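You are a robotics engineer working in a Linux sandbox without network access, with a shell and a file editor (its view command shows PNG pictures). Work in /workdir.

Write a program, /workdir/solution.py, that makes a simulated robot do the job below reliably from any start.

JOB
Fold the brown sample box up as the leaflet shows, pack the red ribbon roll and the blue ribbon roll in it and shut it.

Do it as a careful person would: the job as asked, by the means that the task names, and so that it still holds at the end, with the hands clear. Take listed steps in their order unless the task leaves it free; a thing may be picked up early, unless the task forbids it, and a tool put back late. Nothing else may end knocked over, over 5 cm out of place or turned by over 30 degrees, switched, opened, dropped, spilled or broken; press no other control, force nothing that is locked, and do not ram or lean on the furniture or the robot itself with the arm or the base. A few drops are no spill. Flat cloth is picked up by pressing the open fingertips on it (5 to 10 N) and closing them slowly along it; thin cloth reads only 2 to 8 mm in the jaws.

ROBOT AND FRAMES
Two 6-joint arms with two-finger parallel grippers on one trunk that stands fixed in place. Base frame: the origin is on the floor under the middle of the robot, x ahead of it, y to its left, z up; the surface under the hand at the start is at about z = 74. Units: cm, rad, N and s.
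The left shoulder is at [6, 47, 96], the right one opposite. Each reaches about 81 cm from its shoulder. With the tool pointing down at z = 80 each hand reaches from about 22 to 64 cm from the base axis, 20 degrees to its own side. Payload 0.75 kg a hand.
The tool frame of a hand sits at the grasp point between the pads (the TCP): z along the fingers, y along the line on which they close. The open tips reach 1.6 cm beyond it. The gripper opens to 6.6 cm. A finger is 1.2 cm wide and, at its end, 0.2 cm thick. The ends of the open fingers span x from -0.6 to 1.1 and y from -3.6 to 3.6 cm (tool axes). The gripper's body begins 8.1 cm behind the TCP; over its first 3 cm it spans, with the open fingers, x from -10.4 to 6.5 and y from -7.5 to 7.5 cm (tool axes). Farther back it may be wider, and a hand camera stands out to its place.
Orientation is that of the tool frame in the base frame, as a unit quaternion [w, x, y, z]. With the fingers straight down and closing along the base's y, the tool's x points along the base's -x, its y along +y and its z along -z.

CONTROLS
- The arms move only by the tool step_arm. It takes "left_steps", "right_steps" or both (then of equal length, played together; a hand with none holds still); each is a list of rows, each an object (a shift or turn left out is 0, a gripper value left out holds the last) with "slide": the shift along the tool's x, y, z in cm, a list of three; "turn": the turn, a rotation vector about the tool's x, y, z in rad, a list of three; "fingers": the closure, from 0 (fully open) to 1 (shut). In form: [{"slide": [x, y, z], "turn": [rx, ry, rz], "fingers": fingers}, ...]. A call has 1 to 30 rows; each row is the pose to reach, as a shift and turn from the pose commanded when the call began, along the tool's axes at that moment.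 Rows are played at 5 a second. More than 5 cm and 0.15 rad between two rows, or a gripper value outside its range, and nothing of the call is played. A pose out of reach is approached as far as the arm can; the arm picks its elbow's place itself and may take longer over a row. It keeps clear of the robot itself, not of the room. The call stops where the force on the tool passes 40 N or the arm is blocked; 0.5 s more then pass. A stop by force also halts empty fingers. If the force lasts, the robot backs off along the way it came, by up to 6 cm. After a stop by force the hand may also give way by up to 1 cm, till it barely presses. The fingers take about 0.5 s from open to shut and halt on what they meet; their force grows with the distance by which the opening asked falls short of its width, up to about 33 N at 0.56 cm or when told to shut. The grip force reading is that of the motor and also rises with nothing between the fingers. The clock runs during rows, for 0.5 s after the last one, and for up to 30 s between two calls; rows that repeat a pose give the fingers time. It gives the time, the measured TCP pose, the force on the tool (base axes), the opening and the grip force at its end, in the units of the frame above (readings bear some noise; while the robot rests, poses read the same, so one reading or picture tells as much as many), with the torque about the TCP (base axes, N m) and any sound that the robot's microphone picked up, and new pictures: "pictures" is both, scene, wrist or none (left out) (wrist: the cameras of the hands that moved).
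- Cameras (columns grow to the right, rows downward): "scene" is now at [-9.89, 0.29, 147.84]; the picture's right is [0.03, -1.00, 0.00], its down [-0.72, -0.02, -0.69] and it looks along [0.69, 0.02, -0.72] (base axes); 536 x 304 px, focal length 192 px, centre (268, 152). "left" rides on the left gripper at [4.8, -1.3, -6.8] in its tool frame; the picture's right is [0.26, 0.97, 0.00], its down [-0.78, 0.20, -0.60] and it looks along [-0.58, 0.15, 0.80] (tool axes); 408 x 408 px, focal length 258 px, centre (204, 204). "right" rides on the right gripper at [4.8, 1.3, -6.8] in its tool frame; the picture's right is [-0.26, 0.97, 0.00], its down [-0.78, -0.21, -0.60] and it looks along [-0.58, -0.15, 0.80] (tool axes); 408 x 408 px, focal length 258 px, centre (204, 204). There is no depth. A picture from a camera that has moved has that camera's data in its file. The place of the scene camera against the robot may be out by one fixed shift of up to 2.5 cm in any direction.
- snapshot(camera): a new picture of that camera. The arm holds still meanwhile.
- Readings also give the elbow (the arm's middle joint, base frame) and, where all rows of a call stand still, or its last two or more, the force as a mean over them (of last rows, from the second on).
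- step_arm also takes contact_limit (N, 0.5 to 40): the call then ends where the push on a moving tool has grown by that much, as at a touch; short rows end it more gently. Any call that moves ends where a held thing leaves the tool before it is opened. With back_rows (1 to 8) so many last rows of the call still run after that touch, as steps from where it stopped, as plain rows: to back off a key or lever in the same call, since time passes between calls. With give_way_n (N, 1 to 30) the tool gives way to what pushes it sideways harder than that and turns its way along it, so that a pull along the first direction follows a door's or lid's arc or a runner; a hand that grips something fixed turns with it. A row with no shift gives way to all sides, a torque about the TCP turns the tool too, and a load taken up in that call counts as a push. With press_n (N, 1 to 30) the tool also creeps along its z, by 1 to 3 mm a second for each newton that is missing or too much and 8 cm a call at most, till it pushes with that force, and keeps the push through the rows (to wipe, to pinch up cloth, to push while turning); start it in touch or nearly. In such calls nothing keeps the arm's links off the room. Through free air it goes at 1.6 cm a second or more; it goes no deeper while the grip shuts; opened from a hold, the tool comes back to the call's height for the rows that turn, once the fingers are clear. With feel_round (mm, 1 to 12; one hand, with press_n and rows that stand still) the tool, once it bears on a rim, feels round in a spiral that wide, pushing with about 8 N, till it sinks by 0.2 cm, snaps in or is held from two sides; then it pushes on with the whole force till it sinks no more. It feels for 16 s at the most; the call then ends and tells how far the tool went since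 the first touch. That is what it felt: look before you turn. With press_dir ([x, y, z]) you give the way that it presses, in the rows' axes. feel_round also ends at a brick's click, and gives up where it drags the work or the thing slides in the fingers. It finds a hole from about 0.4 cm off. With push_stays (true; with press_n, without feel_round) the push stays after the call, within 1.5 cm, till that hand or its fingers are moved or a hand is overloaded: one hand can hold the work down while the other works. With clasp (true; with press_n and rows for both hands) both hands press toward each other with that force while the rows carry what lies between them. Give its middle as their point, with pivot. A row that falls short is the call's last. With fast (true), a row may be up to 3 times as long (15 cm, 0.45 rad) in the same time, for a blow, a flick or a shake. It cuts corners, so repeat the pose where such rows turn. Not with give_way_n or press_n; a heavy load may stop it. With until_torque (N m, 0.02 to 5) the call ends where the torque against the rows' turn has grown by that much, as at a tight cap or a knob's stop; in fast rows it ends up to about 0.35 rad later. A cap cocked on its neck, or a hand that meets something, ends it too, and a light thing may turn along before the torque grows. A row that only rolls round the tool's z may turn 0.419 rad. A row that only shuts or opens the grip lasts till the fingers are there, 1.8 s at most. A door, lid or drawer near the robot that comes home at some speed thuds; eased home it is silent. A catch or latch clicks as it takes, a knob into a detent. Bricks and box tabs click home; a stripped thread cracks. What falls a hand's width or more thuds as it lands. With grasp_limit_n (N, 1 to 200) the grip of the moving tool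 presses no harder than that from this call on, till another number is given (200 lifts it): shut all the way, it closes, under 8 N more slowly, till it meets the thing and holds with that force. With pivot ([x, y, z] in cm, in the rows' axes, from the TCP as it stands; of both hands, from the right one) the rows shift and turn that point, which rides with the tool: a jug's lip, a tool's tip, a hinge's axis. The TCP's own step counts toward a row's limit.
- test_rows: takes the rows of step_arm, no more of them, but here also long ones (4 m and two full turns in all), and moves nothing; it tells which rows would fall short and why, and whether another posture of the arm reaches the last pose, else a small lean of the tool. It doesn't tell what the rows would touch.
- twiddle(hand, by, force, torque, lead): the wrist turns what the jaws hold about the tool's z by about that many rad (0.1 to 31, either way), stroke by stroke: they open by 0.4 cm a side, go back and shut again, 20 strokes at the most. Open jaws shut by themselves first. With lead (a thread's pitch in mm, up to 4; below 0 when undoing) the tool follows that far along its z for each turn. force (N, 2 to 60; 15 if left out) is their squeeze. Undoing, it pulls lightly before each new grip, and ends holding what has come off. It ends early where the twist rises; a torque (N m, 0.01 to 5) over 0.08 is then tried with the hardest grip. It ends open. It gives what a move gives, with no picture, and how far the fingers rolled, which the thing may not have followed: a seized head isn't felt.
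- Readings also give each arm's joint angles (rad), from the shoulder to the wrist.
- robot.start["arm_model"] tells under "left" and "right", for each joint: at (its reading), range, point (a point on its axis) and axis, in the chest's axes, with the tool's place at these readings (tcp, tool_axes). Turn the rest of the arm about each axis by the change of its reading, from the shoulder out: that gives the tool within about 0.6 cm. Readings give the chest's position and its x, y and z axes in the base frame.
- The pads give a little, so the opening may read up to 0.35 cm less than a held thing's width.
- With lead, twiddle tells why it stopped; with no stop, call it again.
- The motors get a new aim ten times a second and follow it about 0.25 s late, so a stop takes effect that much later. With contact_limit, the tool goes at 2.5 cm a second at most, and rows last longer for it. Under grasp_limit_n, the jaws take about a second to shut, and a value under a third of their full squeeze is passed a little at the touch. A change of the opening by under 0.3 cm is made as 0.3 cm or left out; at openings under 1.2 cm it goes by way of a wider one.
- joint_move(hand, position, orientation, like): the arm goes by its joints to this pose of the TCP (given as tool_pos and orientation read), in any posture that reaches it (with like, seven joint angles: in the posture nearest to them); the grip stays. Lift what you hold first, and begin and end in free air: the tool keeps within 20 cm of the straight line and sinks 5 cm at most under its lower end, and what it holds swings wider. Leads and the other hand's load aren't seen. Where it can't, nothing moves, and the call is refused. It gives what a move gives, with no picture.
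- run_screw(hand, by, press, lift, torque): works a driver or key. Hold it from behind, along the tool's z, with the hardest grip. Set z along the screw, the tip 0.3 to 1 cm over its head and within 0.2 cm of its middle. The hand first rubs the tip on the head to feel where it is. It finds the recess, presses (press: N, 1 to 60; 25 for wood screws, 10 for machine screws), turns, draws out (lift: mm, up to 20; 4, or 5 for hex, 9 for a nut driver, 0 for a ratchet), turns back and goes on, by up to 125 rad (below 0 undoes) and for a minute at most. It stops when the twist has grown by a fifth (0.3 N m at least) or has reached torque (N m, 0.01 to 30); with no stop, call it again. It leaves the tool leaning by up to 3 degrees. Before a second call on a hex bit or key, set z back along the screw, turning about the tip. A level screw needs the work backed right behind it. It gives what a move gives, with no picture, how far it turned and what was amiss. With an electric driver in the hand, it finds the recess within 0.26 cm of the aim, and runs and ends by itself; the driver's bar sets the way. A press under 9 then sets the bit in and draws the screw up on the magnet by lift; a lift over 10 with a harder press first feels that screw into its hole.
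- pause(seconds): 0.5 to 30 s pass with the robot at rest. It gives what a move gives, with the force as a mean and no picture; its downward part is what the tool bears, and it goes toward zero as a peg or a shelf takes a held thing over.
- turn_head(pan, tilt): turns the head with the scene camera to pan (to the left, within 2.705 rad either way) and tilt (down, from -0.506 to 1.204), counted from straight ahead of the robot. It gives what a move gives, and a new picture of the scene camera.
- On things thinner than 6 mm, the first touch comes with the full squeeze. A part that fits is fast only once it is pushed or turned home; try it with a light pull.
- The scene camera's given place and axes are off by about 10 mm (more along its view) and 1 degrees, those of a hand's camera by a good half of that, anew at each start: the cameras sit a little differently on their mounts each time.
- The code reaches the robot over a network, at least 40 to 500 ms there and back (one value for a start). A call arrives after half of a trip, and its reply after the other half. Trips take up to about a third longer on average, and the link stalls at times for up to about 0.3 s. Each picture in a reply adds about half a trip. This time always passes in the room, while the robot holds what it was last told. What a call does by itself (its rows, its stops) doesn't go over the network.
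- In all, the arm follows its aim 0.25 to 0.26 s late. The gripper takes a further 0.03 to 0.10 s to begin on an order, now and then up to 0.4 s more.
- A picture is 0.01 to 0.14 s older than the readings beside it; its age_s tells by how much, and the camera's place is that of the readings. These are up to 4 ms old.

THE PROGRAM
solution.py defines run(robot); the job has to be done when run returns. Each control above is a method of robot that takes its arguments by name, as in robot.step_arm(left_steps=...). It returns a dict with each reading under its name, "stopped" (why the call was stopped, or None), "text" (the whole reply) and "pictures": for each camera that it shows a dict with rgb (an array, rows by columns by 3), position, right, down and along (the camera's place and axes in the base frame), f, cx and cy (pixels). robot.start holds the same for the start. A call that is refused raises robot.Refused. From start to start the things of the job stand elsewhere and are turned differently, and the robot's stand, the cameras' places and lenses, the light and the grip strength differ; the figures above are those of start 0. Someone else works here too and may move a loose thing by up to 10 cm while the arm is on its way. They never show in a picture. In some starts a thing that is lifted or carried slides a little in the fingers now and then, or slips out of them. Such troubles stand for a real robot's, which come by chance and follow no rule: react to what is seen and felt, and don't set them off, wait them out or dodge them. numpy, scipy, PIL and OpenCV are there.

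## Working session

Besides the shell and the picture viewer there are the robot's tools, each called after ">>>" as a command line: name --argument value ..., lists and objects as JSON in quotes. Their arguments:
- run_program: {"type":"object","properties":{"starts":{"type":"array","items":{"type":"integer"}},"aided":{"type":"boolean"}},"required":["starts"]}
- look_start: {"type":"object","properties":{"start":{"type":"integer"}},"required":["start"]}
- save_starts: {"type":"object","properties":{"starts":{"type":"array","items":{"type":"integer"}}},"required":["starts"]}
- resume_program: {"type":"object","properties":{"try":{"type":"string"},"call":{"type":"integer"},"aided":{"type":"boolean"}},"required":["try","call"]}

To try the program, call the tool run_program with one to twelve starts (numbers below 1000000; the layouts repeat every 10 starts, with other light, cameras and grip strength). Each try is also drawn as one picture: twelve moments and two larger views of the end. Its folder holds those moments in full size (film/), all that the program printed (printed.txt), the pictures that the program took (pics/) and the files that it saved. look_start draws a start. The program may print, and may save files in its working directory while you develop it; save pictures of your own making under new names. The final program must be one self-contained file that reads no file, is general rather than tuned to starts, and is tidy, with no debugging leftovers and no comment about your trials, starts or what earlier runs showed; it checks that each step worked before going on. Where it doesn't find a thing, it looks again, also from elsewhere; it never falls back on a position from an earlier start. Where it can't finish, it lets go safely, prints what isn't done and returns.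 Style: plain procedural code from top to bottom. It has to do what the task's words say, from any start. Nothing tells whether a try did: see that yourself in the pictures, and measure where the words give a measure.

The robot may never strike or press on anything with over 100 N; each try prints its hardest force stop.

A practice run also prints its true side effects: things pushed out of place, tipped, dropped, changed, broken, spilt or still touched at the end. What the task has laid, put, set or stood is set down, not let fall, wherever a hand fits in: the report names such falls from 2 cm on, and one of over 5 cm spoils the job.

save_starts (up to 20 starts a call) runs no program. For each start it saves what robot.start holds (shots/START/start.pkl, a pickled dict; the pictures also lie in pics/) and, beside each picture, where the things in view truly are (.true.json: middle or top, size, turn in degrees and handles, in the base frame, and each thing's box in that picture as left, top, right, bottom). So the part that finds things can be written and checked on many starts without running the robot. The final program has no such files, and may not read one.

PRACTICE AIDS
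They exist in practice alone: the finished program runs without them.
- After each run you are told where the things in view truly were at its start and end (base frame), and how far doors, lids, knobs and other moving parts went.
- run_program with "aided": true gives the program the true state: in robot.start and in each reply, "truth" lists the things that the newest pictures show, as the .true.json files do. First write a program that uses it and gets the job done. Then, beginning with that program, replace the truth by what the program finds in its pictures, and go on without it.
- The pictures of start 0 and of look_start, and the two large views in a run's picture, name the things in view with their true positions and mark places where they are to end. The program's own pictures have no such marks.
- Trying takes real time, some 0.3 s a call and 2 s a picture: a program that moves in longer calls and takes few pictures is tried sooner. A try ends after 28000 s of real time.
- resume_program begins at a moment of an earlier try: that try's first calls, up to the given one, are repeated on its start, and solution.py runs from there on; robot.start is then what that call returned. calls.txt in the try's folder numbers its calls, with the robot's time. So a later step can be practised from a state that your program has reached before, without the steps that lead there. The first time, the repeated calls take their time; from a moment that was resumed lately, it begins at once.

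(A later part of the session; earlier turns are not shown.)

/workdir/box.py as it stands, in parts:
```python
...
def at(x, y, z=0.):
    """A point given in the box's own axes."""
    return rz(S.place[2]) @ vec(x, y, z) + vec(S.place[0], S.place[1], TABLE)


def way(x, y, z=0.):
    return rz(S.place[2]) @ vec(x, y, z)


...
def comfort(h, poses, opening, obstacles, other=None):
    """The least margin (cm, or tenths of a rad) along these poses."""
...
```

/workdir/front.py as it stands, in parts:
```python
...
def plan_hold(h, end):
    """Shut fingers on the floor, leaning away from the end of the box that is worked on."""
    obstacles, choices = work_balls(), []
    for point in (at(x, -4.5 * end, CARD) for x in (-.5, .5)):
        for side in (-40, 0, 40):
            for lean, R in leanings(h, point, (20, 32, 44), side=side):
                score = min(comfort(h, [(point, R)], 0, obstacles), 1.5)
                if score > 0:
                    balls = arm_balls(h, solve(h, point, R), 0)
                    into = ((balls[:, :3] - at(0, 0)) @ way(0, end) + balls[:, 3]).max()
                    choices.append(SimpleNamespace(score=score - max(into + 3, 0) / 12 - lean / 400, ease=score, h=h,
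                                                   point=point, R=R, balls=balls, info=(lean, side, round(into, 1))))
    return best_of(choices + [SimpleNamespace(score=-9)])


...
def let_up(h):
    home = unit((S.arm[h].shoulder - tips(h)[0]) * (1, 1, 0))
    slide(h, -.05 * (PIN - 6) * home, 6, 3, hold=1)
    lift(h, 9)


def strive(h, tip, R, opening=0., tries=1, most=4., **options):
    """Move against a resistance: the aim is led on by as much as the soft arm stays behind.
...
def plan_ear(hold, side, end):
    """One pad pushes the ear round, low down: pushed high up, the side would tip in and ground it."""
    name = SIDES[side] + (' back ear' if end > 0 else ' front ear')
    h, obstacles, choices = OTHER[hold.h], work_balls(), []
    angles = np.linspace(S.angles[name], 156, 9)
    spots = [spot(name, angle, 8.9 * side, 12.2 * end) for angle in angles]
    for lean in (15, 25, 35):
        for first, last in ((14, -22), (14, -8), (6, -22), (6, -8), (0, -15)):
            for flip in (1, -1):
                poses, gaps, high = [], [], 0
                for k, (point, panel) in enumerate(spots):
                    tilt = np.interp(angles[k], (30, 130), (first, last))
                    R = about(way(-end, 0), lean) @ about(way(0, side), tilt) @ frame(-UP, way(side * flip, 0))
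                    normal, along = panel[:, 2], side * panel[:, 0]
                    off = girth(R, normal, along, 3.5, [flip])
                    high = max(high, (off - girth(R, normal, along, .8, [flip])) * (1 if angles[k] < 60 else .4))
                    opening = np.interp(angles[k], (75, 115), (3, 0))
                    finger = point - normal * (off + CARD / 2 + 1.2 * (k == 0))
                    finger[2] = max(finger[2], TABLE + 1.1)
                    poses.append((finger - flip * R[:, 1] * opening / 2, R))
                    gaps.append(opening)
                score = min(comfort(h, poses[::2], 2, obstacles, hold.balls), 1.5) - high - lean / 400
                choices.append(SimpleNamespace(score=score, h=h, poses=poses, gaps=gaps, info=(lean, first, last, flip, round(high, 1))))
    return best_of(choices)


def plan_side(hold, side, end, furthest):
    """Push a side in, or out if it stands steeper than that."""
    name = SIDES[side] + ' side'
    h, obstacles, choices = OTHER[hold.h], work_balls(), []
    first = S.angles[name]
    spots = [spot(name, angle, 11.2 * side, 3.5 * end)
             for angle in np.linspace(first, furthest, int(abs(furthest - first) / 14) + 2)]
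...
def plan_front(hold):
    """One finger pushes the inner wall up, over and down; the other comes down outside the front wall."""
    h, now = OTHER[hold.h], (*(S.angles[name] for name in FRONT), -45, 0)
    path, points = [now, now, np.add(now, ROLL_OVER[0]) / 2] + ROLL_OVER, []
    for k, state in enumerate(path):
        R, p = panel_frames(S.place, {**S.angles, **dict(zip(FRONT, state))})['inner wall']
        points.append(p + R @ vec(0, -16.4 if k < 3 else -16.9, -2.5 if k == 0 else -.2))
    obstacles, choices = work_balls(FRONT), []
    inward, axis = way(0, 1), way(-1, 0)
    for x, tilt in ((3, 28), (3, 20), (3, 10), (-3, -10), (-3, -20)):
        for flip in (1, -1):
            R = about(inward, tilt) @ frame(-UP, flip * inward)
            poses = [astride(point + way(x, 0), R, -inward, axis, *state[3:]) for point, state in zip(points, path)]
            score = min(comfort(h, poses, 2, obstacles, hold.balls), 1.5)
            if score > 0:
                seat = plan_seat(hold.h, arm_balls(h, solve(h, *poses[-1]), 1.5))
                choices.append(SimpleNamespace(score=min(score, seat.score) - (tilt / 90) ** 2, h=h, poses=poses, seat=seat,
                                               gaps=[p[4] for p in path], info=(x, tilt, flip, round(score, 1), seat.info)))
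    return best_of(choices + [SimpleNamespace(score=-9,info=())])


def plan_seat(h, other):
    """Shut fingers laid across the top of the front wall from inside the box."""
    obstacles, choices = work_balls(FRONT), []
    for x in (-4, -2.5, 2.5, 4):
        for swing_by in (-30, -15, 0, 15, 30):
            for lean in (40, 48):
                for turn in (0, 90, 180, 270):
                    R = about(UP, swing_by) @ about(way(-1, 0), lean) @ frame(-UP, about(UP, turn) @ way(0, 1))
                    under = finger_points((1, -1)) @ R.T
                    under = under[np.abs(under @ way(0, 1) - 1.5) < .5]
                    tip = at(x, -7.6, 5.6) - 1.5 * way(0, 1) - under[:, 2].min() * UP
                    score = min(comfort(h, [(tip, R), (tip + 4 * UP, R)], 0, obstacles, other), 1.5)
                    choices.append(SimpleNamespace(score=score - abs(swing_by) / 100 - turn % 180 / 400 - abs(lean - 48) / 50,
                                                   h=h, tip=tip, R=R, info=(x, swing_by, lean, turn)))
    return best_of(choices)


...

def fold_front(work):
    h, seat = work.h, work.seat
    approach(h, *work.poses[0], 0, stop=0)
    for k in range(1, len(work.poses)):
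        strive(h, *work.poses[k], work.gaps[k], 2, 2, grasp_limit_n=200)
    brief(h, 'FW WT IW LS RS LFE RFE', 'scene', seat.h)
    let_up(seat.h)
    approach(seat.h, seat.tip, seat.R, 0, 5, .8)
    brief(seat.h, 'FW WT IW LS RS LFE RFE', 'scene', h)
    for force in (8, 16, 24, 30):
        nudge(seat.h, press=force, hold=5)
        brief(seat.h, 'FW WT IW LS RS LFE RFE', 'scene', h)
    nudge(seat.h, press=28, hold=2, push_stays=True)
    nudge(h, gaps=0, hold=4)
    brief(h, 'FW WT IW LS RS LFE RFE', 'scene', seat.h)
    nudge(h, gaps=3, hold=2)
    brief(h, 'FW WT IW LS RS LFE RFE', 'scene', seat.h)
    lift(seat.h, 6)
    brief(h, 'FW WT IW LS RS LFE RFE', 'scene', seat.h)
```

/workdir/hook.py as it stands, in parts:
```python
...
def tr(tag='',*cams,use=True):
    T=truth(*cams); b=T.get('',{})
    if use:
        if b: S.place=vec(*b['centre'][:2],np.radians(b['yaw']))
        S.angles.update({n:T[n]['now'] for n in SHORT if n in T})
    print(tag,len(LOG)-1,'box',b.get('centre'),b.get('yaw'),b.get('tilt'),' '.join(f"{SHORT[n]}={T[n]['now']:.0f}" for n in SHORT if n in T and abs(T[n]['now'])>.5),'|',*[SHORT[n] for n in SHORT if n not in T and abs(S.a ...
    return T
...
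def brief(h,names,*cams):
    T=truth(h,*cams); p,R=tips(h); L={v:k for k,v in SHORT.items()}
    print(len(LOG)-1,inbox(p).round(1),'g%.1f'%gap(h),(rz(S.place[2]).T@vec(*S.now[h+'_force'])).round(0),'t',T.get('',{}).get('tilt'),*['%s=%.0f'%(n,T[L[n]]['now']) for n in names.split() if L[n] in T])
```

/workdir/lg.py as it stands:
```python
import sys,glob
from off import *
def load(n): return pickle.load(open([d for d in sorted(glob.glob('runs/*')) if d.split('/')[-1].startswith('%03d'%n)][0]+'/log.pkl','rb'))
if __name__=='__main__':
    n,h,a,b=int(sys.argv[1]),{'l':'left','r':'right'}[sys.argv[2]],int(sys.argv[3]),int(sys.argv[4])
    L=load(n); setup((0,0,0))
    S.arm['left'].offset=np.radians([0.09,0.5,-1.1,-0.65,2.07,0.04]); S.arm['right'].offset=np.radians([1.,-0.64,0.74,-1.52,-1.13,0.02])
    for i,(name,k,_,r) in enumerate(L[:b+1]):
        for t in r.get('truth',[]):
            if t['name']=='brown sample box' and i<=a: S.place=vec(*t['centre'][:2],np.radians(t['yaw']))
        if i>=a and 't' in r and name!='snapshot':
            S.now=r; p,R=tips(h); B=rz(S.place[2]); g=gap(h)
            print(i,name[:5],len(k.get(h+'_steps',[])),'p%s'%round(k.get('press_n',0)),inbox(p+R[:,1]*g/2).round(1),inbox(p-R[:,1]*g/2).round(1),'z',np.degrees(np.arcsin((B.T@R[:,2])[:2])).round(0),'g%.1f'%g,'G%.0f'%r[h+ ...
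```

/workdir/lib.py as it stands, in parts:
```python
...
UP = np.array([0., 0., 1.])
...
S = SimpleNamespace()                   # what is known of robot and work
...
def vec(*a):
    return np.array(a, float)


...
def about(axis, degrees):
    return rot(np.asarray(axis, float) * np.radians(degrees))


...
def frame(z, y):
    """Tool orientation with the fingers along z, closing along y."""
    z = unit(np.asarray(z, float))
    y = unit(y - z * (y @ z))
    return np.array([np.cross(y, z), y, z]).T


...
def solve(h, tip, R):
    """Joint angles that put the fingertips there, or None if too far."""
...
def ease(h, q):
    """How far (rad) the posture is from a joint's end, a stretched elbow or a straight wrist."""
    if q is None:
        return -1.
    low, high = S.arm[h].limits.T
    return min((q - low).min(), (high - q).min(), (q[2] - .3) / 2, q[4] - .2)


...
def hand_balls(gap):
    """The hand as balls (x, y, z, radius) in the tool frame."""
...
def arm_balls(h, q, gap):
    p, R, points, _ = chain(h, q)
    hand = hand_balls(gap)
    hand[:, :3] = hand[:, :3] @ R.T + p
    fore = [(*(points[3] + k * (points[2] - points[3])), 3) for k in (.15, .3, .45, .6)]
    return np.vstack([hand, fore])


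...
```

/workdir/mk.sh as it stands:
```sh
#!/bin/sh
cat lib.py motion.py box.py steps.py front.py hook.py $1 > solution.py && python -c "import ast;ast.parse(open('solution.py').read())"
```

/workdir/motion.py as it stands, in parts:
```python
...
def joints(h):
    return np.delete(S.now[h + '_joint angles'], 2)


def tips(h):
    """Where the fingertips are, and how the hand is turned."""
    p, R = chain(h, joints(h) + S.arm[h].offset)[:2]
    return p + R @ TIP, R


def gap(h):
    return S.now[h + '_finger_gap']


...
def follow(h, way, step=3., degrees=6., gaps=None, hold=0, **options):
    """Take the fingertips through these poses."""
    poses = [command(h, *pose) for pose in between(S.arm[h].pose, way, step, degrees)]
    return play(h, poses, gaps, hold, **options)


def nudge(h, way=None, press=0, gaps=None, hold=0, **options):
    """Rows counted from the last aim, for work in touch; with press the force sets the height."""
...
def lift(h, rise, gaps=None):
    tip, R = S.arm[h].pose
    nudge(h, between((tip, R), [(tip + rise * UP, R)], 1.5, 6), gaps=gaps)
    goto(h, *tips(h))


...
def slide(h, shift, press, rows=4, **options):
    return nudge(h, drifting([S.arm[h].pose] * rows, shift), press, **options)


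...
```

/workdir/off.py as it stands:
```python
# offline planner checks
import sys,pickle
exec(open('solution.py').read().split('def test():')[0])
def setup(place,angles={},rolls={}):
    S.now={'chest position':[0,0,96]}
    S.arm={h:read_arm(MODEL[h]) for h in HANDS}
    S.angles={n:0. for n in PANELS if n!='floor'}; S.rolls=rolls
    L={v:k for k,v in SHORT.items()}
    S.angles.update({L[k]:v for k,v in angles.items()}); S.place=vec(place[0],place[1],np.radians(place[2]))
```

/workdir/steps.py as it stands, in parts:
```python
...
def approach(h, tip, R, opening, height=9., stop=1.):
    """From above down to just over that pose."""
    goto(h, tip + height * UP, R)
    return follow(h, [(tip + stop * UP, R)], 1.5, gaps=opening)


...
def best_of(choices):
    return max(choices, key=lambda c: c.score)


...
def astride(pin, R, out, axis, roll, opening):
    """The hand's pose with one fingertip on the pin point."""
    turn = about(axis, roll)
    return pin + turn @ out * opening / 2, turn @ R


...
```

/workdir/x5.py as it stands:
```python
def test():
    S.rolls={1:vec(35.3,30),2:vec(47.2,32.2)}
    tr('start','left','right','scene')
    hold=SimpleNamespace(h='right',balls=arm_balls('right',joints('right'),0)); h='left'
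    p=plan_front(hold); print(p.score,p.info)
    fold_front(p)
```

>>> resume_program --try "047_start1" --call 530 --aided true

```text
start 1: the program ran to its end; ended at 871 s after 61 calls; force stops 0; side effects: wj box front is still touched; wj box inner is still touched; picture: runs/051_start1/film.png
truly, at the start (base frame, cm): brown sample box middle [45.9, 3.9, 74.1], turned -178.0 degrees; ribbon roll middle [35.3, 30.0, 74.9], turned -91.0 degrees; brown sample box inside top [45.9, 3.8, 74.3], turned -178.0 degrees; ribbon roll middle [47.2, 32.2, 74.9], turned -73.0 degrees; brown sample box right front ear middle [35.4, 14.3, 74.1], turned to -0.0 degrees (shut 90.0, open 0.0); brown sample box inner wall middle [45.3, 20.1, 74.1], turned to 0.0 degrees (shut 90.0, open 0.0); brown sample box wall top middle [45.4, 17.3, 74.1], turned to -0.0 degrees (shut 90.0, open 0.0); brown sample box front wall middle [45.5, 14.6, 74.1], turned to -0.0 degrees (shut 90.0, open 0.0); brown sample box lid flap middle [47.2, -26.4, 74.1], turned to 0.0 degrees (shut 90.0, open 0.0); brown sample box right side middle [35.8, 3.5, 74.1], turned to -0.0 degrees (shut 90.0, open 0.0); brown sample box left front ear middle [55.6, 15.1, 74.1], turned to -0.0 degrees (shut 90.0, open 0.0); loom cam middle [45.8, -99.5, 74.6], turned 25.0 degrees
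truly, at the end (base frame, cm): brown sample box middle [39.3, -1.0, 74.3], turned -177.0 degrees; ribbon roll middle [35.3, 30.0, 74.9], turned -91.0 degrees; brown sample box inside top [39.3, -1.2, 74.4], turned -177.0 degrees; ribbon roll middle [47.2, 32.2, 74.9], turned -73.0 degrees; brown sample box right front ear middle [34.1, 6.6, 76.9], turned to 89.4 degrees (shut 90.0, open 0.0); brown sample box inner wall middle [38.9, 5.5, 77.7], turned to 103.6 degrees (shut 90.0, open 0.0); brown sample box front wall middle [38.9, 7.2, 76.8], turned to 87.6 degrees (shut 90.0, open 0.0); brown sample box wall top middle [38.9, 7.0, 79.5], turned to 44.9 degrees (shut 90.0, open 0.0); brown sample box right side middle [31.5, -1.4, 76.7], turned to 87.9 degrees (shut 90.0, open 0.0); brown sample box left side middle [47.0, -0.7, 76.7], turned to 87.8 degrees (shut 90.0, open 0.0); brown sample box left back ear middle [44.7, -9.0, 76.7], turned to 80.9 degrees (shut 90.0, open 0.0); brown sample box back wall middle [39.8, -11.6, 74.2], turned to 0.4 degrees (shut 90.0, open 0.0); brown sample box lid middle [40.3, -21.7, 74.1], turned to 0.3 degrees (shut 90.0, open 0.0); brown sample box right lid wing middle [31.2, -22.5, 74.2], turned to 0.1 degrees (shut 90.0, open 0.0); brown sample box left lid wing middle [49.4, -21.6, 74.2], turned to 0.2 degrees (shut 90.0, open 0.0); box leaflet middle [75.4, 0.4, 87.3], turned -85.0 degrees
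truly, parts that move: brown sample box right front ear turns from 90 (shut) to 0 (open) degrees: -0 at the start, -0 to 91.1 on the way, 89.4 at the end; brown sample box inner wall turns from 90 (shut) to 0 (open) degrees: 0 at the start, 0 to 121.1 on the way, 103.6 at the end; brown sample box wall top turns from 90 (shut) to 0 (open) degrees: -0 at the start, -0 to 59.4 on the way, 44.9 at the end; brown sample box front wall turns from 90 (shut) to 0 (open) degrees: -0 at the start, -0 to 90.6 on the way, 87.6 at the end; brown sample box lid flap turns from 90 (shut) to 0 (open) degrees: 0 at the start, 0 to 0 on the way, 0 at the end; brown sample box right side turns from 90 (shut) to 0 (open) degrees: -0 at the start, -0 to 87.9 on the way, 87.9 at the end; brown sample box left front ear turns from 90 (shut) to 0 (open) degrees: -0 at the start, -0 to 91.1 on the way, 89.9 at the end; brown sample box back wall turns from 90 (shut) to 0 (open) degrees: 0.3 at the start, -1.4 to 0.8 on the way, 0.4 at the end
start 3 box [38.8, -2.3, 74.1] -179.0 0 LS=82 RS=82 LFE=82 RFE=81 RBE=82 FW=50 WT=1 IW=42 |
-0.2276703879976272 (3, 10, -1, np.float64(0.6), (-2.5, 15, 48, 0))
STOP 17 step_arm stopped in row 2 (left hand): the held thing left the tool; the commanded pose is now the measured one
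21 [ 3.1 -7.7  1.5] g1.1 [ -5.   9. -10.] t 0 FW=90 WT=55 IW=121 LS=88 RS=88 RFE=90
REACH 26 right hand out of reach, approached as far as the arm can
REACH 27 right hand out of reach, approached as far as the arm can
30 [-2.5 -8.7  8.7] g0.0 [1. 1. 5.] t 1 FW=90 WT=55 IW=120 LS=88 RS=88 RFE=90
34 [-2.7 -8.8  8.4] g0.0 [5. 5. 8.] t 1 FW=90 WT=55 IW=120 LS=88 RS=88 RFE=90
REACH 35 right hand out of reach, approached as far as the arm can
38 [-2.9 -9.   8.1] g0.0 [5. 7. 9.] t 1 FW=90 WT=56 IW=120 LS=88 RS=88 RFE=90
REACH 39 right hand out of reach, approached as far as the arm can
42 [-3.  -9.1  8. ] g0.0 [ 7.  8. 10.] t 1 FW=90 WT=56 IW=120 LS=88 RS=88 RFE=90
REACH 43 right hand out of reach, approached as far as the arm can
46 [-3.1 -9.2  7.8] g0.0 [ 6.  8. 11.] t 1 FW=90 WT=56 IW=120 LS=88 RS=88 RFE=90
REACH 47 right hand out of reach, approached as far as the arm can
51 [ 2.8 -8.6  2. ] g0.8 [ 0. -4. -2.] t 2 FW=90 WT=59 IW=120 LS=88 RS=88 RFE=90
55 [ 2.8 -8.6  1.9] g3.0 [-1. -2. -2.] t 0 FW=88 WT=45 IW=104 LS=88 RS=88 RFE=89
60 [ 2.9 -8.   2.3] g3.0 [-0. -1. -3.] t 1 FW=88 WT=45 IW=104 LS=88 RS=88 RFE=89
```

```bash
cd /workdir && python - <<'E'
from lg import *
L=load(51); setup((38.8,-2.3,-179))
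for i in (25,26,27,31,35,39,43,47):
    S.now=L[i][3]
    a=arm_balls('left',joints('left'),gap('left')); b=arm_balls('right',joints('right'),0)
    D=np.linalg.norm(a[:,None,:3]-b[None,:,:3],axis=2)-a[:,None,3]-b[None,:,3]
    k=np.unravel_index(D.argmin(),D.shape); H=np.vstack([hand_balls(1),np.zeros((4,4))])
    print(i,L[i][0],D.min().round(2),H[k[0]],H[k[1]],'ease %.2f'%ease('right',joints('right')),joints('right'))
print([ (k,v) for k,v in L[27][3].items() if 'reach' in k])
E
```

```text
25 step_arm 1.07 [ -7.7   0.  -11.    3. ] [-0.8 -1.8 -4.2  1.6] ease 0.37 [ 0.76  0.85  1.18  0.84  0.94 -2.43]
26 step_arm -0.75 [ -7.7   0.  -11.    3. ] [-0.8 -1.8 -4.2  1.6] ease -0.01 [ 0.76  0.91  1.06  0.94  0.98 -3.06]
27 step_arm -0.27 [ -7.7   0.  -11.    3. ] [-0.8 -1.8 -4.2  1.6] ease -0.01 [ 0.76  0.92  1.06  0.95  0.96 -3.06]
31 step_arm 0.0 [ -7.7   0.  -11.    3. ] [-0.8 -1.8 -4.2  1.6] ease -0.01 [ 0.76  0.93  1.05  0.94  0.95 -3.06]
35 step_arm 0.15 [ -7.7   0.  -11.    3. ] [-0.8 -1.8 -4.2  1.6] ease -0.01 [ 0.76  0.95  1.04  0.95  0.95 -3.06]
39 step_arm 0.19 [ -7.7   0.  -11.    3. ] [-0.8 -1.8 -4.2  1.6] ease -0.01 [ 0.76  0.95  1.03  0.95  0.95 -3.06]
43 step_arm 0.33 [ -7.7   0.  -11.    3. ] [-0.8 -1.8 -4.2  1.6] ease -0.01 [ 0.76  0.96  1.02  0.95  0.95 -3.06]
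47 step_arm 0.29 [ -7.7   0.  -11.    3. ] [-0.8 -1.8 -4.2  1.6] ease -0.01 [ 0.76  0.97  1.    0.95  0.95 -3.06]
[('right hand out of reach, approached as far as the arm can', 'row 2 (row 2: joint 6 at its end (1 is at the shoulder); short by 1.5 cm and 0.017 rad)')]
```

```bash
cd /workdir && python - <<'E'
s=open('front.py').read()
a=s.index("    for x, tilt in ((3, 28)"); b=s.index('def plan_seat')
s=s[:a]+'''    for flip in (1, -1):
        rolls, seats = [], []
        for tilt in range(-20, 31, 10):
            R = about(inward, tilt) @ frame(-UP, flip * inward)
            poses = [astride(point, R, -inward, axis, *state[3:]) for point, state in zip(points, path)]
            score = min(comfort(h, poses, 2, obstacles, hold.balls), 1.5) - (tilt / 90) ** 2
            rolls.append(SimpleNamespace(score=score, h=h, poses=poses, gaps=[p[4] for p in path], info=(tilt, flip)))
        for x, tilt in ((3, 28), (3, 18), (-3, -12), (-3, -22)):
            pose = at(x, -7.75, 2.3), about(inward, tilt) @ frame(-UP, flip * inward)
            score = comfort(h, [pose], 1.5, obstacles)
            if score > 0:
                seat = plan_seat(hold.h, arm_balls(h, solve(h, *pose), 1.5))
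                seat.score, seat.clasp, seat.info = min(score, seat.score), pose, (x, tilt, *seat.info)
                seats.append(seat)
        plan = best_of(rolls)
        plan.seat = best_of(seats)
        plan.info = (*plan.info, round(plan.score, 1), round(plan.seat.score, 1), plan.seat.info)
        plan.score = min(plan.score, plan.seat.score)
        choices.append(plan)
    if S.verbose: print(*[c.info for c in choices])
    return best_of(choices)


'''+s[b:]
s=s.replace("""    let_up(seat.h)
    approach(seat.h""","""    let_up(seat.h)
    follow(h, [seat.clasp], 1, 4, 1.5)
    strive(h, *seat.clasp, 1.2, 2, 1)
    approach(seat.h""")
s=s.replace("return best_of(choices + [SimpleNamespace(score=-9)])","return best_of(choices)")
open('front.py','w').write(s)
s=open('steps.py').read()
s=s.replace("return max(choices, key=lambda c: c.score)","return max(choices, key=lambda c: c.score, default=SimpleNamespace(score=-9, info=()))")
open('steps.py','w').write(s)
E
./mk.sh x5.py; cat > o1.py <<'E'
from lg import *
L=load(51)
for place in [(38.7,-2.1,-179),(42,0,180),(40,0,165),(40,0,195)]:
    setup(place,dict(LS=82,RS=82,FW=50,WT=1,IW=42,RFE=82,LFE=82,RBE=82,LBE=82)); S.verbose=1; S.now=L[3][3]
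    if place[0]<39: plan_front(SimpleNamespace(h='right',balls=arm_balls('right',joints('right'),0)))
    hold=plan_hold('right',-1); print(place,hold.info,end=' '); plan_front(hold)
E
python o1.py | sed 's/np.float64//g'
```

```text
Traceback (most recent call last):
  File "/workdir/o1.py", line 5, in <module>
    if place[0]<39: plan_front(SimpleNamespace(h='right',balls=arm_balls('right',joints('right'),0)))
                                                                                 ~~~~~~^^^^^^^^^
  File "<string>", line 168, in joints
KeyError: 'right_joint angles'
```

```bash
cd /workdir && sed -i 's/S.now=L\[3\]\[3\]/S.now=L[4][3]/' o1.py; python o1.py | sed 's/np.float64//g'
```

```text
(0, 1, (-0.1), 1.4, (3, 28, -4, 15, 48, 180)) (-10, -1, 1.5, (1.1), (3, 28, -4, 15, 48, 180))
(38.7, -2.1, -179) (20, 40, (-0.9)) (0, 1, (-0.1), 1.4, (3, 28, -4, 15, 48, 180)) (-20, -1, 1.5, (1.1), (3, 28, -4, 15, 48, 180))
(42, 0, 180) (20, 40, (-0.9)) (20, 1, (-0.5), 1.3, (3, 28, -4, 0, 48, 270)) (-20, -1, (0.9), (0.3), (-3, -12, 4, -30, 40, 0))
(40, 0, 165) (20, 0, (1.5)) (10, 1, (-0.0), 1.4, (3, 28, -4, 15, 48, 180)) (20, -1, (0.6), (1.1), (3, 28, -4, 15, 48, 180))
(40, 0, 195) (20, 40, (1.7)) (30, 1, 1.4, (1.1), (3, 28, -4, 0, 48, 270)) (-20, -1, (-0.4), (1.3), (-3, -22, 4, -15, 48, 180))
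```

>>> resume_program --try "047_start1" --call 530 --aided true

```text
start 1: the program ran to its end; ended at 869 s after 60 calls; force stops 0; side effects: wj box roll is still touched; wj box inner is still touched; picture: runs/052_start1/film.png
truly, at the start (base frame, cm): brown sample box middle [45.9, 3.9, 74.1], turned -178.0 degrees; ribbon roll middle [35.3, 30.0, 74.9], turned -91.0 degrees; brown sample box inside top [45.9, 3.8, 74.3], turned -178.0 degrees; ribbon roll middle [47.2, 32.2, 74.9], turned -73.0 degrees; brown sample box right front ear middle [35.4, 14.3, 74.1], turned to -0.0 degrees (shut 90.0, open 0.0); brown sample box inner wall middle [45.3, 20.1, 74.1], turned to 0.0 degrees (shut 90.0, open 0.0); brown sample box wall top middle [45.4, 17.3, 74.1], turned to -0.0 degrees (shut 90.0, open 0.0); brown sample box front wall middle [45.5, 14.6, 74.1], turned to -0.0 degrees (shut 90.0, open 0.0); brown sample box lid flap middle [47.2, -26.4, 74.1], turned to 0.0 degrees (shut 90.0, open 0.0); brown sample box right side middle [35.8, 3.5, 74.1], turned to -0.0 degrees (shut 90.0, open 0.0); brown sample box left front ear middle [55.6, 15.1, 74.1], turned to -0.0 degrees (shut 90.0, open 0.0); loom cam middle [45.8, -99.5, 74.6], turned 25.0 degrees
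truly, at the end (base frame, cm): brown sample box middle [36.5, -1.5, 74.1], turned -178.0 degrees; ribbon roll middle [35.3, 30.0, 74.9], turned -91.0 degrees; brown sample box inside top [36.5, -1.7, 74.3], turned -178.0 degrees; ribbon roll middle [47.2, 32.2, 74.9], turned -73.0 degrees; brown sample box inner wall middle [36.3, 5.0, 77.3], turned to 89.5 degrees (shut 90.0, open 0.0); brown sample box wall top middle [36.2, 6.5, 79.2], turned to 62.8 degrees (shut 90.0, open 0.0); brown sample box front wall middle [36.2, 6.7, 76.6], turned to 87.7 degrees (shut 90.0, open 0.0); brown sample box left side middle [44.2, -1.3, 76.6], turned to 87.8 degrees (shut 90.0, open 0.0); brown sample box right side middle [28.8, -1.8, 76.6], turned to 88.7 degrees (shut 90.0, open 0.0); brown sample box left back ear middle [41.8, -9.6, 76.7], turned to 80.8 degrees (shut 90.0, open 0.0); brown sample box back wall middle [36.9, -12.2, 74.1], turned to -0.0 degrees (shut 90.0, open 0.0); brown sample box lid middle [37.2, -22.2, 74.1], turned to -0.0 degrees (shut 90.0, open 0.0); brown sample box left lid wing middle [46.3, -22.3, 74.2], turned to 0.2 degrees (shut 90.0, open 0.0); brown sample box right lid wing middle [28.1, -22.9, 74.2], turned to 0.2 degrees (shut 90.0, open 0.0); box leaflet middle [75.4, 0.4, 87.3], turned -85.0 degrees; brown sample box lid flap middle [37.5, -31.9, 74.2], turned to 0.2 degrees (shut 90.0, open 0.0)
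truly, parts that move: brown sample box right front ear turns from 90 (shut) to 0 (open) degrees: -0 at the start, -0 to 91.1 on the way, 89.4 at the end; brown sample box inner wall turns from 90 (shut) to 0 (open) degrees: 0 at the start, 0 to 121 on the way, 89.5 at the end; brown sample box wall top turns from 90 (shut) to 0 (open) degrees: -0 at the start, -0 to 77 on the way, 62.8 at the end; brown sample box front wall turns from 90 (shut) to 0 (open) degrees: -0 at the start, -0 to 90.6 on the way, 87.7 at the end; brown sample box lid flap turns from 90 (shut) to 0 (open) degrees: 0 at the start, 0 to 0.2 on the way, 0.2 at the end; brown sample box right side turns from 90 (shut) to 0 (open) degrees: -0 at the start, -0 to 88.7 on the way, 88.7 at the end; brown sample box left front ear turns from 90 (shut) to 0 (open) degrees: -0 at the start, -0 to 91 on the way, 89.6 at the end; brown sample box back wall turns from 90 (shut) to 0 (open) degrees: 0.3 at the start, -2.3 to 1.2 on the way, -0 at the end
start 3 box [38.8, -2.3, 74.1] -179.0 0 LS=82 RS=82 LFE=82 RFE=81 RBE=82 FW=50 WT=1 IW=42 |
1.0781041749075544 (-10, -1, 1.5, np.float64(1.1), (3, 28, -4, 15, 48, 180))
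STOP 17 step_arm stopped in row 2 (left hand): the held thing left the tool; the commanded pose is now the measured one
20 [ 0.1 -7.9  1.5] g1.1 [-4.  6.  2.] t 0 FW=90 WT=55 IW=121 LS=88 RS=88
30 [-4.  -8.9  6.2] g0.0 [8. 7. 4.] t 2 FW=90 WT=54 IW=120 LS=88 RS=88
34 [-4.1 -9.2  5.8] g0.0 [10.  9.  8.] t 4 FW=90 WT=55 IW=120 LS=88 RS=88 LFE=90
38 [-4.3 -9.6  5.8] g0.0 [ 6.  8. 17.] t 7 FW=90 WT=57 IW=119 LS=88 RS=88 LFE=90 RFE=90
42 [-4.5 -9.9  5.8] g0.0 [10. 11. 24.] t 8 FW=90 WT=58 IW=117 LS=88 RS=88 LFE=90 RFE=90
46 [ -4.9 -10.3   5.8] g0.0 [12. 15. 30.] t 9 FW=90 WT=62 IW=114 LS=89 RS=88 LFE=90 RFE=90
51 [ 2.3 -8.8  2.4] g0.9 [-2. -0.  0.] t 9 FW=90 WT=66 IW=114 LS=90 RS=88 LFE=90 RFE=90
55 [ 2.7 -8.4  2.4] g3.0 [-2.  1. -3.] t 12 FW=88 WT=77 IW=78 LS=92 RS=89 LFE=90
60 [ 3.1 -8.   2.5] g3.0 [-1.  2. -3.] t 0 FW=88 WT=63 IW=90 LS=88 RS=89
```

```bash
cd /workdir; tail -2 runs/052_start1/calls.txt; cat > x5.py <<'E'
N='FW WT IW LS RS'
def test():
    S.rolls={1:vec(35.3,30),2:vec(47.2,32.2)}
    tr('start','left','right','scene')
    h='left'; H='right'
    R=tips(h)[1]
    strive(h,at(3,-7.4,2.3),R,2.2,3,1)
    seat=plan_seat(H,arm_balls(h,joints(h),2)); print(seat.score,seat.info)
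    approach(H,seat.tip,seat.R,0,4,1.5)
    brief(H,N,'scene',h)
    aim=tips(H)[0]
    for force in (5,10,16,23,30,30):
        back=(aim-tips(H)[0])*(1,1,0)
        slide(H,back*1.3+.25*way(0,1)*(force>5),force,3,hold=2+4*(force==5))
        brief(H,N,'scene',h)
    nudge(H,press=30,hold=2,push_stays=True)
    for f in (5,12,200):
        nudge(h,gaps=0,hold=5,grasp_limit_n=f)
        brief(h,N,'scene',H)
    nudge(h,gaps=3,hold=2)
    brief(h,N,'scene',H)
    lift(H,6)
    brief(h,N,'scene',H)
E
./mk.sh x5.py
```

```text
589 868.0 s snapshot
590 868.4 s snapshot
```

>>> resume_program --try "052_start1" --call 587 --aided true

```text
start 1: the program ran to its end; ended at 910 s after 57 calls; force stops 0; side effects: wj box inner is still touched; wj box roll is still touched; picture: runs/053_start1/film.png
truly, at the start (base frame, cm): brown sample box middle [45.9, 3.9, 74.1], turned -178.0 degrees; ribbon roll middle [35.3, 30.0, 74.9], turned -91.0 degrees; brown sample box inside top [45.9, 3.8, 74.3], turned -178.0 degrees; ribbon roll middle [47.2, 32.2, 74.9], turned -73.0 degrees; brown sample box right front ear middle [35.4, 14.3, 74.1], turned to -0.0 degrees (shut 90.0, open 0.0); brown sample box inner wall middle [45.3, 20.1, 74.1], turned to 0.0 degrees (shut 90.0, open 0.0); brown sample box wall top middle [45.4, 17.3, 74.1], turned to -0.0 degrees (shut 90.0, open 0.0); brown sample box front wall middle [45.5, 14.6, 74.1], turned to -0.0 degrees (shut 90.0, open 0.0); brown sample box lid flap middle [47.2, -26.4, 74.1], turned to 0.0 degrees (shut 90.0, open 0.0); brown sample box right side middle [35.8, 3.5, 74.1], turned to -0.0 degrees (shut 90.0, open 0.0); brown sample box left front ear middle [55.6, 15.1, 74.1],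 turned to -0.0 degrees (shut 90.0, open 0.0); loom cam middle [45.8, -99.5, 74.6], turned 25.0 degrees
truly, at the end (base frame, cm): brown sample box middle [33.7, -2.8, 74.1], turned 178.0 degrees; ribbon roll middle [35.3, 30.0, 74.9], turned -91.0 degrees; brown sample box inside top [33.7, -3.0, 74.3], turned 178.0 degrees; ribbon roll middle [47.2, 32.2, 74.9], turned -73.0 degrees; brown sample box wall top middle [33.9, 5.1, 79.2], turned to 68.4 degrees (shut 90.0, open 0.0); brown sample box front wall middle [33.9, 5.4, 76.6], turned to 88.6 degrees (shut 90.0, open 0.0); brown sample box inner wall middle [33.9, 4.1, 77.0], turned to 95.3 degrees (shut 90.0, open 0.0); brown sample box left side middle [41.4, -3.1, 76.6], turned to 87.8 degrees (shut 90.0, open 0.0); brown sample box right side middle [26.0, -2.6, 76.6], turned to 88.7 degrees (shut 90.0, open 0.0); brown sample box left back ear middle [38.4, -11.3, 76.7], turned to 80.7 degrees (shut 90.0, open 0.0); brown sample box back wall middle [33.3, -13.5, 74.1], turned to -0.0 degrees (shut 90.0, open 0.0); brown sample box lid middle [33.0, -23.5, 74.1], turned to 0.0 degrees (shut 90.0, open 0.0); brown sample box left lid wing middle [42.1, -24.2, 74.2], turned to 0.7 degrees (shut 90.0, open 0.0); brown sample box right lid wing middle [23.9, -23.6, 74.2], turned to 0.1 degrees (shut 90.0, open 0.0); box leaflet middle [75.4, 0.4, 87.3], turned -85.0 degrees; brown sample box lid flap middle [32.7, -33.2, 74.2], turned to 0.2 degrees (shut 90.0, open 0.0)
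truly, parts that move: brown sample box right front ear turns from 90 (shut) to 0 (open) degrees: -0 at the start, -0 to 91.1 on the way, 89.4 at the end; brown sample box inner wall turns from 90 (shut) to 0 (open) degrees: 0 at the start, 0 to 121 on the way, 95.3 at the end; brown sample box wall top turns from 90 (shut) to 0 (open) degrees: -0 at the start, -0 to 77 on the way, 68.4 at the end; brown sample box front wall turns from 90 (shut) to 0 (open) degrees: -0 at the start, -0 to 90.6 on the way, 88.6 at the end; brown sample box lid flap turns from 90 (shut) to 0 (open) degrees: 0 at the start, 0 to 0.2 on the way, 0.2 at the end; brown sample box right side turns from 90 (shut) to 0 (open) degrees: -0 at the start, -0 to 88.7 on the way, 88.7 at the end; brown sample box left front ear turns from 90 (shut) to 0 (open) degrees: -0 at the start, -0 to 91 on the way, 89.4 at the end; brown sample box back wall turns from 90 (shut) to 0 (open) degrees: 0.3 at the start, -2.3 to 1.2 on the way, -0 at the end
start 3 box [36.5, -1.5, 74.1] -178.0 0 LS=88 RS=89 LBE=81 RBE=81 FW=88 WT=63 IW=90 |
1.2996844003217116 (-4, 15, 48, 180)
11 [-3.6 -9.3  6.8] g0.0 [1. 0. 3.] t 0 FW=88 WT=58 IW=99 LS=88 RS=89
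15 [-3.6 -9.3  5.4] g0.0 [8. 7. 8.] t 1 FW=88 WT=58 IW=98 LS=88 RS=89
19 [-3.7 -9.5  5.6] g0.0 [ 1.  2. 10.] t 2 FW=88 WT=60 IW=96 LS=88 RS=89
23 [-3.7 -9.4  5.5] g0.0 [-2. -2. 16.] t 1 FW=88 WT=65 IW=91 LS=88 RS=89
27 [-3.7 -9.4  5.5] g0.0 [-1. -2. 23.] t 0 FW=88 WT=67 IW=89 LS=88 RS=89
31 [-3.9 -9.3  5.5] g0.0 [-1. -1. 31.] t 1 FW=88 WT=66 IW=91 LS=88 RS=89
35 [-3.9 -9.4  5.7] g0.0 [-6. -8. 32.] t 1 FW=88 WT=64 IW=92 LS=87 RS=89
40 [ 2.6 -7.2  2.8] g1.9 [ 0.  1. -1.] t 1 FW=89 WT=62 IW=98 LS=87 RS=89
44 [ 2.6 -7.6  2.8] g0.9 [ 1. -2.  1.] t 1 FW=90 WT=64 IW=116 LS=88 RS=89
48 [ 2.6 -7.6  2.8] g0.9 [-0. -0.  1.] t 1 FW=90 WT=64 IW=116 LS=88 RS=89
52 [ 2.7 -7.3  2.8] g3.0 [ 0. -1. -1.] t 1 FW=90 WT=61 IW=94 LS=88 RS=89
57 [ 3.  -6.9  2.8] g3.0 [ 1.  1. -0.] t 0 FW=89 WT=68 IW=95 LS=88 RS=89
```

```bash
cd /workdir; python - <<'E'
s=open('front.py').read()
s=s.replace("for lean in (40, 48):\n                for turn in (0, 90, 180, 270):","for lean in (62, 67):\n                for turn in (0, 180):")
s=s.replace(" - turn % 180 / 400 - abs(lean - 48) / 50"," - abs(lean - 67) / 30")
open('front.py','w').write(s)
E
./mk.sh x5.py; cat > o2.py <<'E'
from lg import *
for place in [(38.7,-2.1,-179),(36.5,-1.5,-178),(42,0,180),(40,0,165),(40,0,195)]:
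    setup(place,dict(LS=88,RS=88,FW=90,WT=58,IW=121,RFE=90,LFE=90,RBE=82,LBE=82))
    out=[]
    for x,tilt in ((3,20),(3,10),(3,0),(-3,0),(-3,-10),(0.6,28)):
        for flip in (1,-1):
            R=about(way(0,1),tilt)@frame(-UP,flip*way(0,1)); tip=at(x,-7.85,2.5)
            q=solve('left',tip,R)
            if q is None: continue
            p=plan_seat('right',arm_balls('left',q,1.5))
            out.append((x,tilt,flip,round(float(min(9,10*ease('left',q))),1),round(float(p.score),1),p.info))
    print(place,*sorted(out,key=lambda o:-min(o[3],o[4]))[:4],sep='\n  ')
E
python o2.py
```

```text
(38.7, -2.1, -179)
  (3, 20, 1, 5.4, 1.2, (-4, 0, 62, 180))
  (0.6, 28, 1, 5.2, 0.9, (-4, 0, 67, 180))
  (3, 20, -1, 5.4, 0.6, (-4, 0, 67, 180))
  (0.6, 28, -1, 5.2, 0.2, (-2.5, 15, 67, 0))
(36.5, -1.5, -178)
  (3, 20, 1, 5.7, 1.2, (-4, 0, 62, 180))
  (0.6, 28, 1, 5.4, 0.9, (-4, 0, 67, 180))
  (3, 20, -1, 5.7, 0.6, (-4, 0, 67, 180))
  (0.6, 28, -1, 5.5, 0.2, (-2.5, 15, 67, 0))
(42, 0, 180)
  (3, 20, 1, 5.4, 1.2, (-4, 0, 62, 180))
  (0.6, 28, 1, 4.9, 0.9, (-4, 0, 67, 180))
  (3, 20, -1, 5.4, 0.6, (-4, 0, 67, 180))
  (0.6, 28, -1, 5.0, 0.2, (-2.5, 15, 67, 0))
(40, 0, 165)
  (3, 20, 1, 4.0, 1.2, (-4, 0, 62, 180))
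  (0.6, 28, 1, 3.1, 0.9, (-4, 0, 67, 180))
  (3, 20, -1, 4.2, 0.6, (-4, 0, 67, 180))
  (-3, -10, -1, 0.6, 0.5, (4, -30, 62, 0))
(40, 0, 195)
  (3, 20, 1, 5.2, 0.9, (-4, 0, 62, 180))
  (0.6, 28, 1, 5.0, 0.8, (-4, 0, 67, 180))
  (3, 20, -1, 5.3, 0.6, (-4, 0, 67, 180))
  (-3, -10, -1, 3.4, 0.5, (4, -30, 62, 0))
```

```bash
cd /workdir && python - <<'E'
s=open('front.py').read()
a=s.index("def fold_front")
s=s[:a]+'''def fold_front(work):
    h, seat = work.h, work.seat
    H, N = seat.h, 'FW WT IW LS RS'
    approach(h, *work.poses[0], 0, stop=0)
    for k in range(1, len(work.poses)):
        strive(h, *work.poses[k], work.gaps[k], 2, 2, grasp_limit_n=200)
    brief(h, N, 'scene', H)
    follow(h, [seat.clasp], 1, 4, 1.7)
    strive(h, *seat.clasp, 1.7, 3, 2)
    let_up(H)
    approach(H, seat.tip, seat.R, 0, 6, 1)
    tr('seat', H, h, 'scene')
    aim = tips(H)[0]
    for force in (5, 10, 16, 23, 30, 30):
        slide(H, (aim - tips(H)[0]) * (1.3, 1.3, 0) + .25 * way(0, 1) * (force > 5), force, 3, hold=2 + 4 * (force == 5))
        brief(H, N, 'scene', h)
    nudge(H, press=30, hold=2, push_stays=True)
    for f in (5, 200):
        nudge(h, gaps=0, hold=5, grasp_limit_n=f)
        brief(h, N, 'scene', H)
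    nudge(h, gaps=3, hold=2)
    brief(h, N, 'scene', H)
    lift(H, 6)
    brief(h, N, 'scene', H)
'''
open('front.py','w').write(s)
E
cat > x5.py <<'E'
def test():
    S.rolls={1:vec(35.3,30),2:vec(47.2,32.2)}
    tr('start','left','right','scene')
    hold=SimpleNamespace(h='right',balls=arm_balls('right',joints('right'),0)); h='left'
    p=plan_front(hold); print(p.score,p.info)
    fold_front(p)
E
./mk.sh x5.py
```

```text
(no output)
```

>>> resume_program --try "047_start1" --call 530 --aided true

```text
start 1: the program ran to its end; ended at 881 s after 75 calls; force stops 1, the hardest at 40 N; side effects: wj box inner is still touched; picture: runs/054_start1/film.png
truly, at the start (base frame, cm): brown sample box middle [45.9, 3.9, 74.1], turned -178.0 degrees; ribbon roll middle [35.3, 30.0, 74.9], turned -91.0 degrees; brown sample box inside top [45.9, 3.8, 74.3], turned -178.0 degrees; ribbon roll middle [47.2, 32.2, 74.9], turned -73.0 degrees; brown sample box right front ear middle [35.4, 14.3, 74.1], turned to -0.0 degrees (shut 90.0, open 0.0); brown sample box inner wall middle [45.3, 20.1, 74.1], turned to 0.0 degrees (shut 90.0, open 0.0); brown sample box wall top middle [45.4, 17.3, 74.1], turned to -0.0 degrees (shut 90.0, open 0.0); brown sample box front wall middle [45.5, 14.6, 74.1], turned to -0.0 degrees (shut 90.0, open 0.0); brown sample box lid flap middle [47.2, -26.4, 74.1], turned to 0.0 degrees (shut 90.0, open 0.0); brown sample box right side middle [35.8, 3.5, 74.1], turned to -0.0 degrees (shut 90.0, open 0.0); brown sample box left front ear middle [55.6, 15.1, 74.1], turned to -0.0 degrees (shut 90.0, open 0.0); loom cam middle [45.8, -99.5, 74.6], turned 25.0 degrees
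truly, at the end (base frame, cm): brown sample box middle [39.0, -2.3, 74.2], turned -177.0 degrees; ribbon roll middle [35.3, 30.0, 74.9], turned -91.0 degrees; brown sample box inside top [39.1, -2.4, 74.3], turned -177.0 degrees; ribbon roll middle [47.2, 32.2, 74.9], turned -73.0 degrees; brown sample box right front ear middle [33.8, 5.3, 76.7], turned to 89.4 degrees (shut 90.0, open 0.0); brown sample box wall top middle [38.6, 5.8, 79.2], turned to 65.7 degrees (shut 90.0, open 0.0); brown sample box inner wall middle [38.7, 4.3, 77.2], turned to 86.8 degrees (shut 90.0, open 0.0); brown sample box front wall middle [38.6, 6.0, 76.6], turned to 87.7 degrees (shut 90.0, open 0.0); brown sample box right side middle [31.4, -2.7, 76.6], turned to 88.9 degrees (shut 90.0, open 0.0); brown sample box left side middle [46.8, -1.8, 76.6], turned to 87.9 degrees (shut 90.0, open 0.0); brown sample box left back ear middle [44.5, -10.2, 76.7], turned to 80.9 degrees (shut 90.0, open 0.0); brown sample box back wall middle [39.6, -12.9, 74.2], turned to -0.1 degrees (shut 90.0, open 0.0); brown sample box lid middle [40.2, -23.0, 74.1], turned to 0.1 degrees (shut 90.0, open 0.0); brown sample box right lid wing middle [31.1, -23.8, 74.2], turned to 0.1 degrees (shut 90.0, open 0.0); brown sample box left lid wing middle [49.3, -22.8, 74.2], turned to 0.1 degrees (shut 90.0, open 0.0); box leaflet middle [75.4, 0.4, 87.3], turned -85.0 degrees
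truly, parts that move: brown sample box right front ear turns from 90 (shut) to 0 (open) degrees: -0 at the start, -0 to 91.1 on the way, 89.4 at the end; brown sample box inner wall turns from 90 (shut) to 0 (open) degrees: 0 at the start, 0 to 122.1 on the way, 86.8 at the end; brown sample box wall top turns from 90 (shut) to 0 (open) degrees: -0 at the start, -0 to 86.8 on the way, 65.7 at the end; brown sample box front wall turns from 90 (shut) to 0 (open) degrees: -0 at the start, -0 to 90.6 on the way, 87.7 at the end; brown sample box lid flap turns from 90 (shut) to 0 (open) degrees: 0 at the start, 0 to 0 on the way, 0 at the end; brown sample box right side turns from 90 (shut) to 0 (open) degrees: -0 at the start, -0 to 88.9 on the way, 88.9 at the end; brown sample box left front ear turns from 90 (shut) to 0 (open) degrees: -0 at the start, -0 to 91.1 on the way, 89.9 at the end; brown sample box back wall turns from 90 (shut) to 0 (open) degrees: 0.3 at the start, -1.1 to 0.4 on the way, -0.1 at the end
start 3 box [38.8, -2.3, 74.1] -179.0 0 LS=82 RS=82 LFE=82 RFE=81 RBE=82 FW=50 WT=1 IW=42 |
1.465723753925048 (-10, -1, 1.5, np.float64(1.5), (3, 28, -4, 0, 67, 180))
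STOP 18 step_arm stopped in row 1 (left hand): the held thing left the tool; the commanded pose is now the measured one
21 [-0.2 -7.8  1.8] g1.1 [-5.  6.  0.] t 0 FW=90 WT=55 IW=121 LS=88 RS=88
STOP 23 step_arm stopped in row 4 (left hand): the held thing left the tool; the commanded pose is now the measured one
seat 33 box [38.4, -2.4, 74.1] -179.0 0 LS=88 RS=88 RFE=90 LBE=81 FW=90 WT=44 IW=117 | LFE RBE
37 [-4.5 -9.4  6. ] g0.0 [6. 5. 7.] t 1 FW=90 WT=44 IW=117 LS=88 RS=88
41 [-4.5 -9.5  6.1] g0.0 [ 4.  3. 12.] t 0 FW=90 WT=44 IW=117 LS=88 RS=88
45 [-4.5 -9.4  6.1] g0.0 [ 3.  2. 17.] t 0 FW=89 WT=53 IW=110 LS=87 RS=88
49 [-4.5 -9.3  6. ] g0.0 [ 2. -1. 22.] t 0 FW=88 WT=80 IW=84 LS=88 RS=88
53 [-4.5 -9.2  5.8] g0.0 [ 8.  7. 34.] t 0 FW=89 WT=86 IW=77 LS=89 RS=89
57 [-4.5 -9.2  5.9] g0.0 [ 5.  3. 34.] t 0 FW=89 WT=87 IW=77 LS=89 RS=89
STOP 58 step_arm stopped in row 3 (right hand): the force on the tool passed its limit at 40 N (the readings are from after the stop); the commanded pose is now the measured one
62 [ 2.3 -7.6  2.8] g1.4 [0. 2. 0.] t 0 FW=89 WT=77 IW=92 LS=89 RS=89
66 [ 2.3 -7.6  2.9] g0.9 [ 2. -1.  2.] t 0 FW=90 WT=70 IW=108 LS=88 RS=89
70 [ 2.3 -7.5  2.8] g3.0 [-0.  1.  0.] t 0 FW=89 WT=68 IW=87 LS=88 RS=89
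75 [ 2.3 -7.5  2.8] g3.0 [-1.  0.  1.] t 0 FW=88 WT=66 IW=87 LS=88 RS=89
```

```bash
cd /workdir; sed -n 574,588p runs/054_start1/calls.txt | tr '\n' ';'; cat > x5.py <<'E'
N='FW WT IW LS RS'
def test():
    tr('start','left','right','scene')
    h='left'; H='right'
    nudge(H,press=26,hold=5,push_stays=True)
    brief(H,N,'scene',h)
    for f in (4,10,200):
        nudge(h,gaps=0,hold=5,grasp_limit_n=f)
        brief(h,N,'scene',H)
    nudge(h,gaps=3,hold=2)
    brief(h,N,'scene',H)
    lift(H,6)
    brief(h,N,'scene',H)
E
./mk.sh x5.py
```

```text
574 857.7 s snapshot;575 858.1 s snapshot;576 859.9 s step_arm;577 860.2 s snapshot;578 860.5 s snapshot;579 860.9 s snapshot;580 862.7 s step_arm;581 863.0 s snapshot;582 863.3 s snapshot;583 863.6 s snapshot;584 865.5 s step_arm;585 865.7 s snapshot;586 866.1 s snapshot;587 866.5 s snapshot;588 868.2 s step_arm;
```

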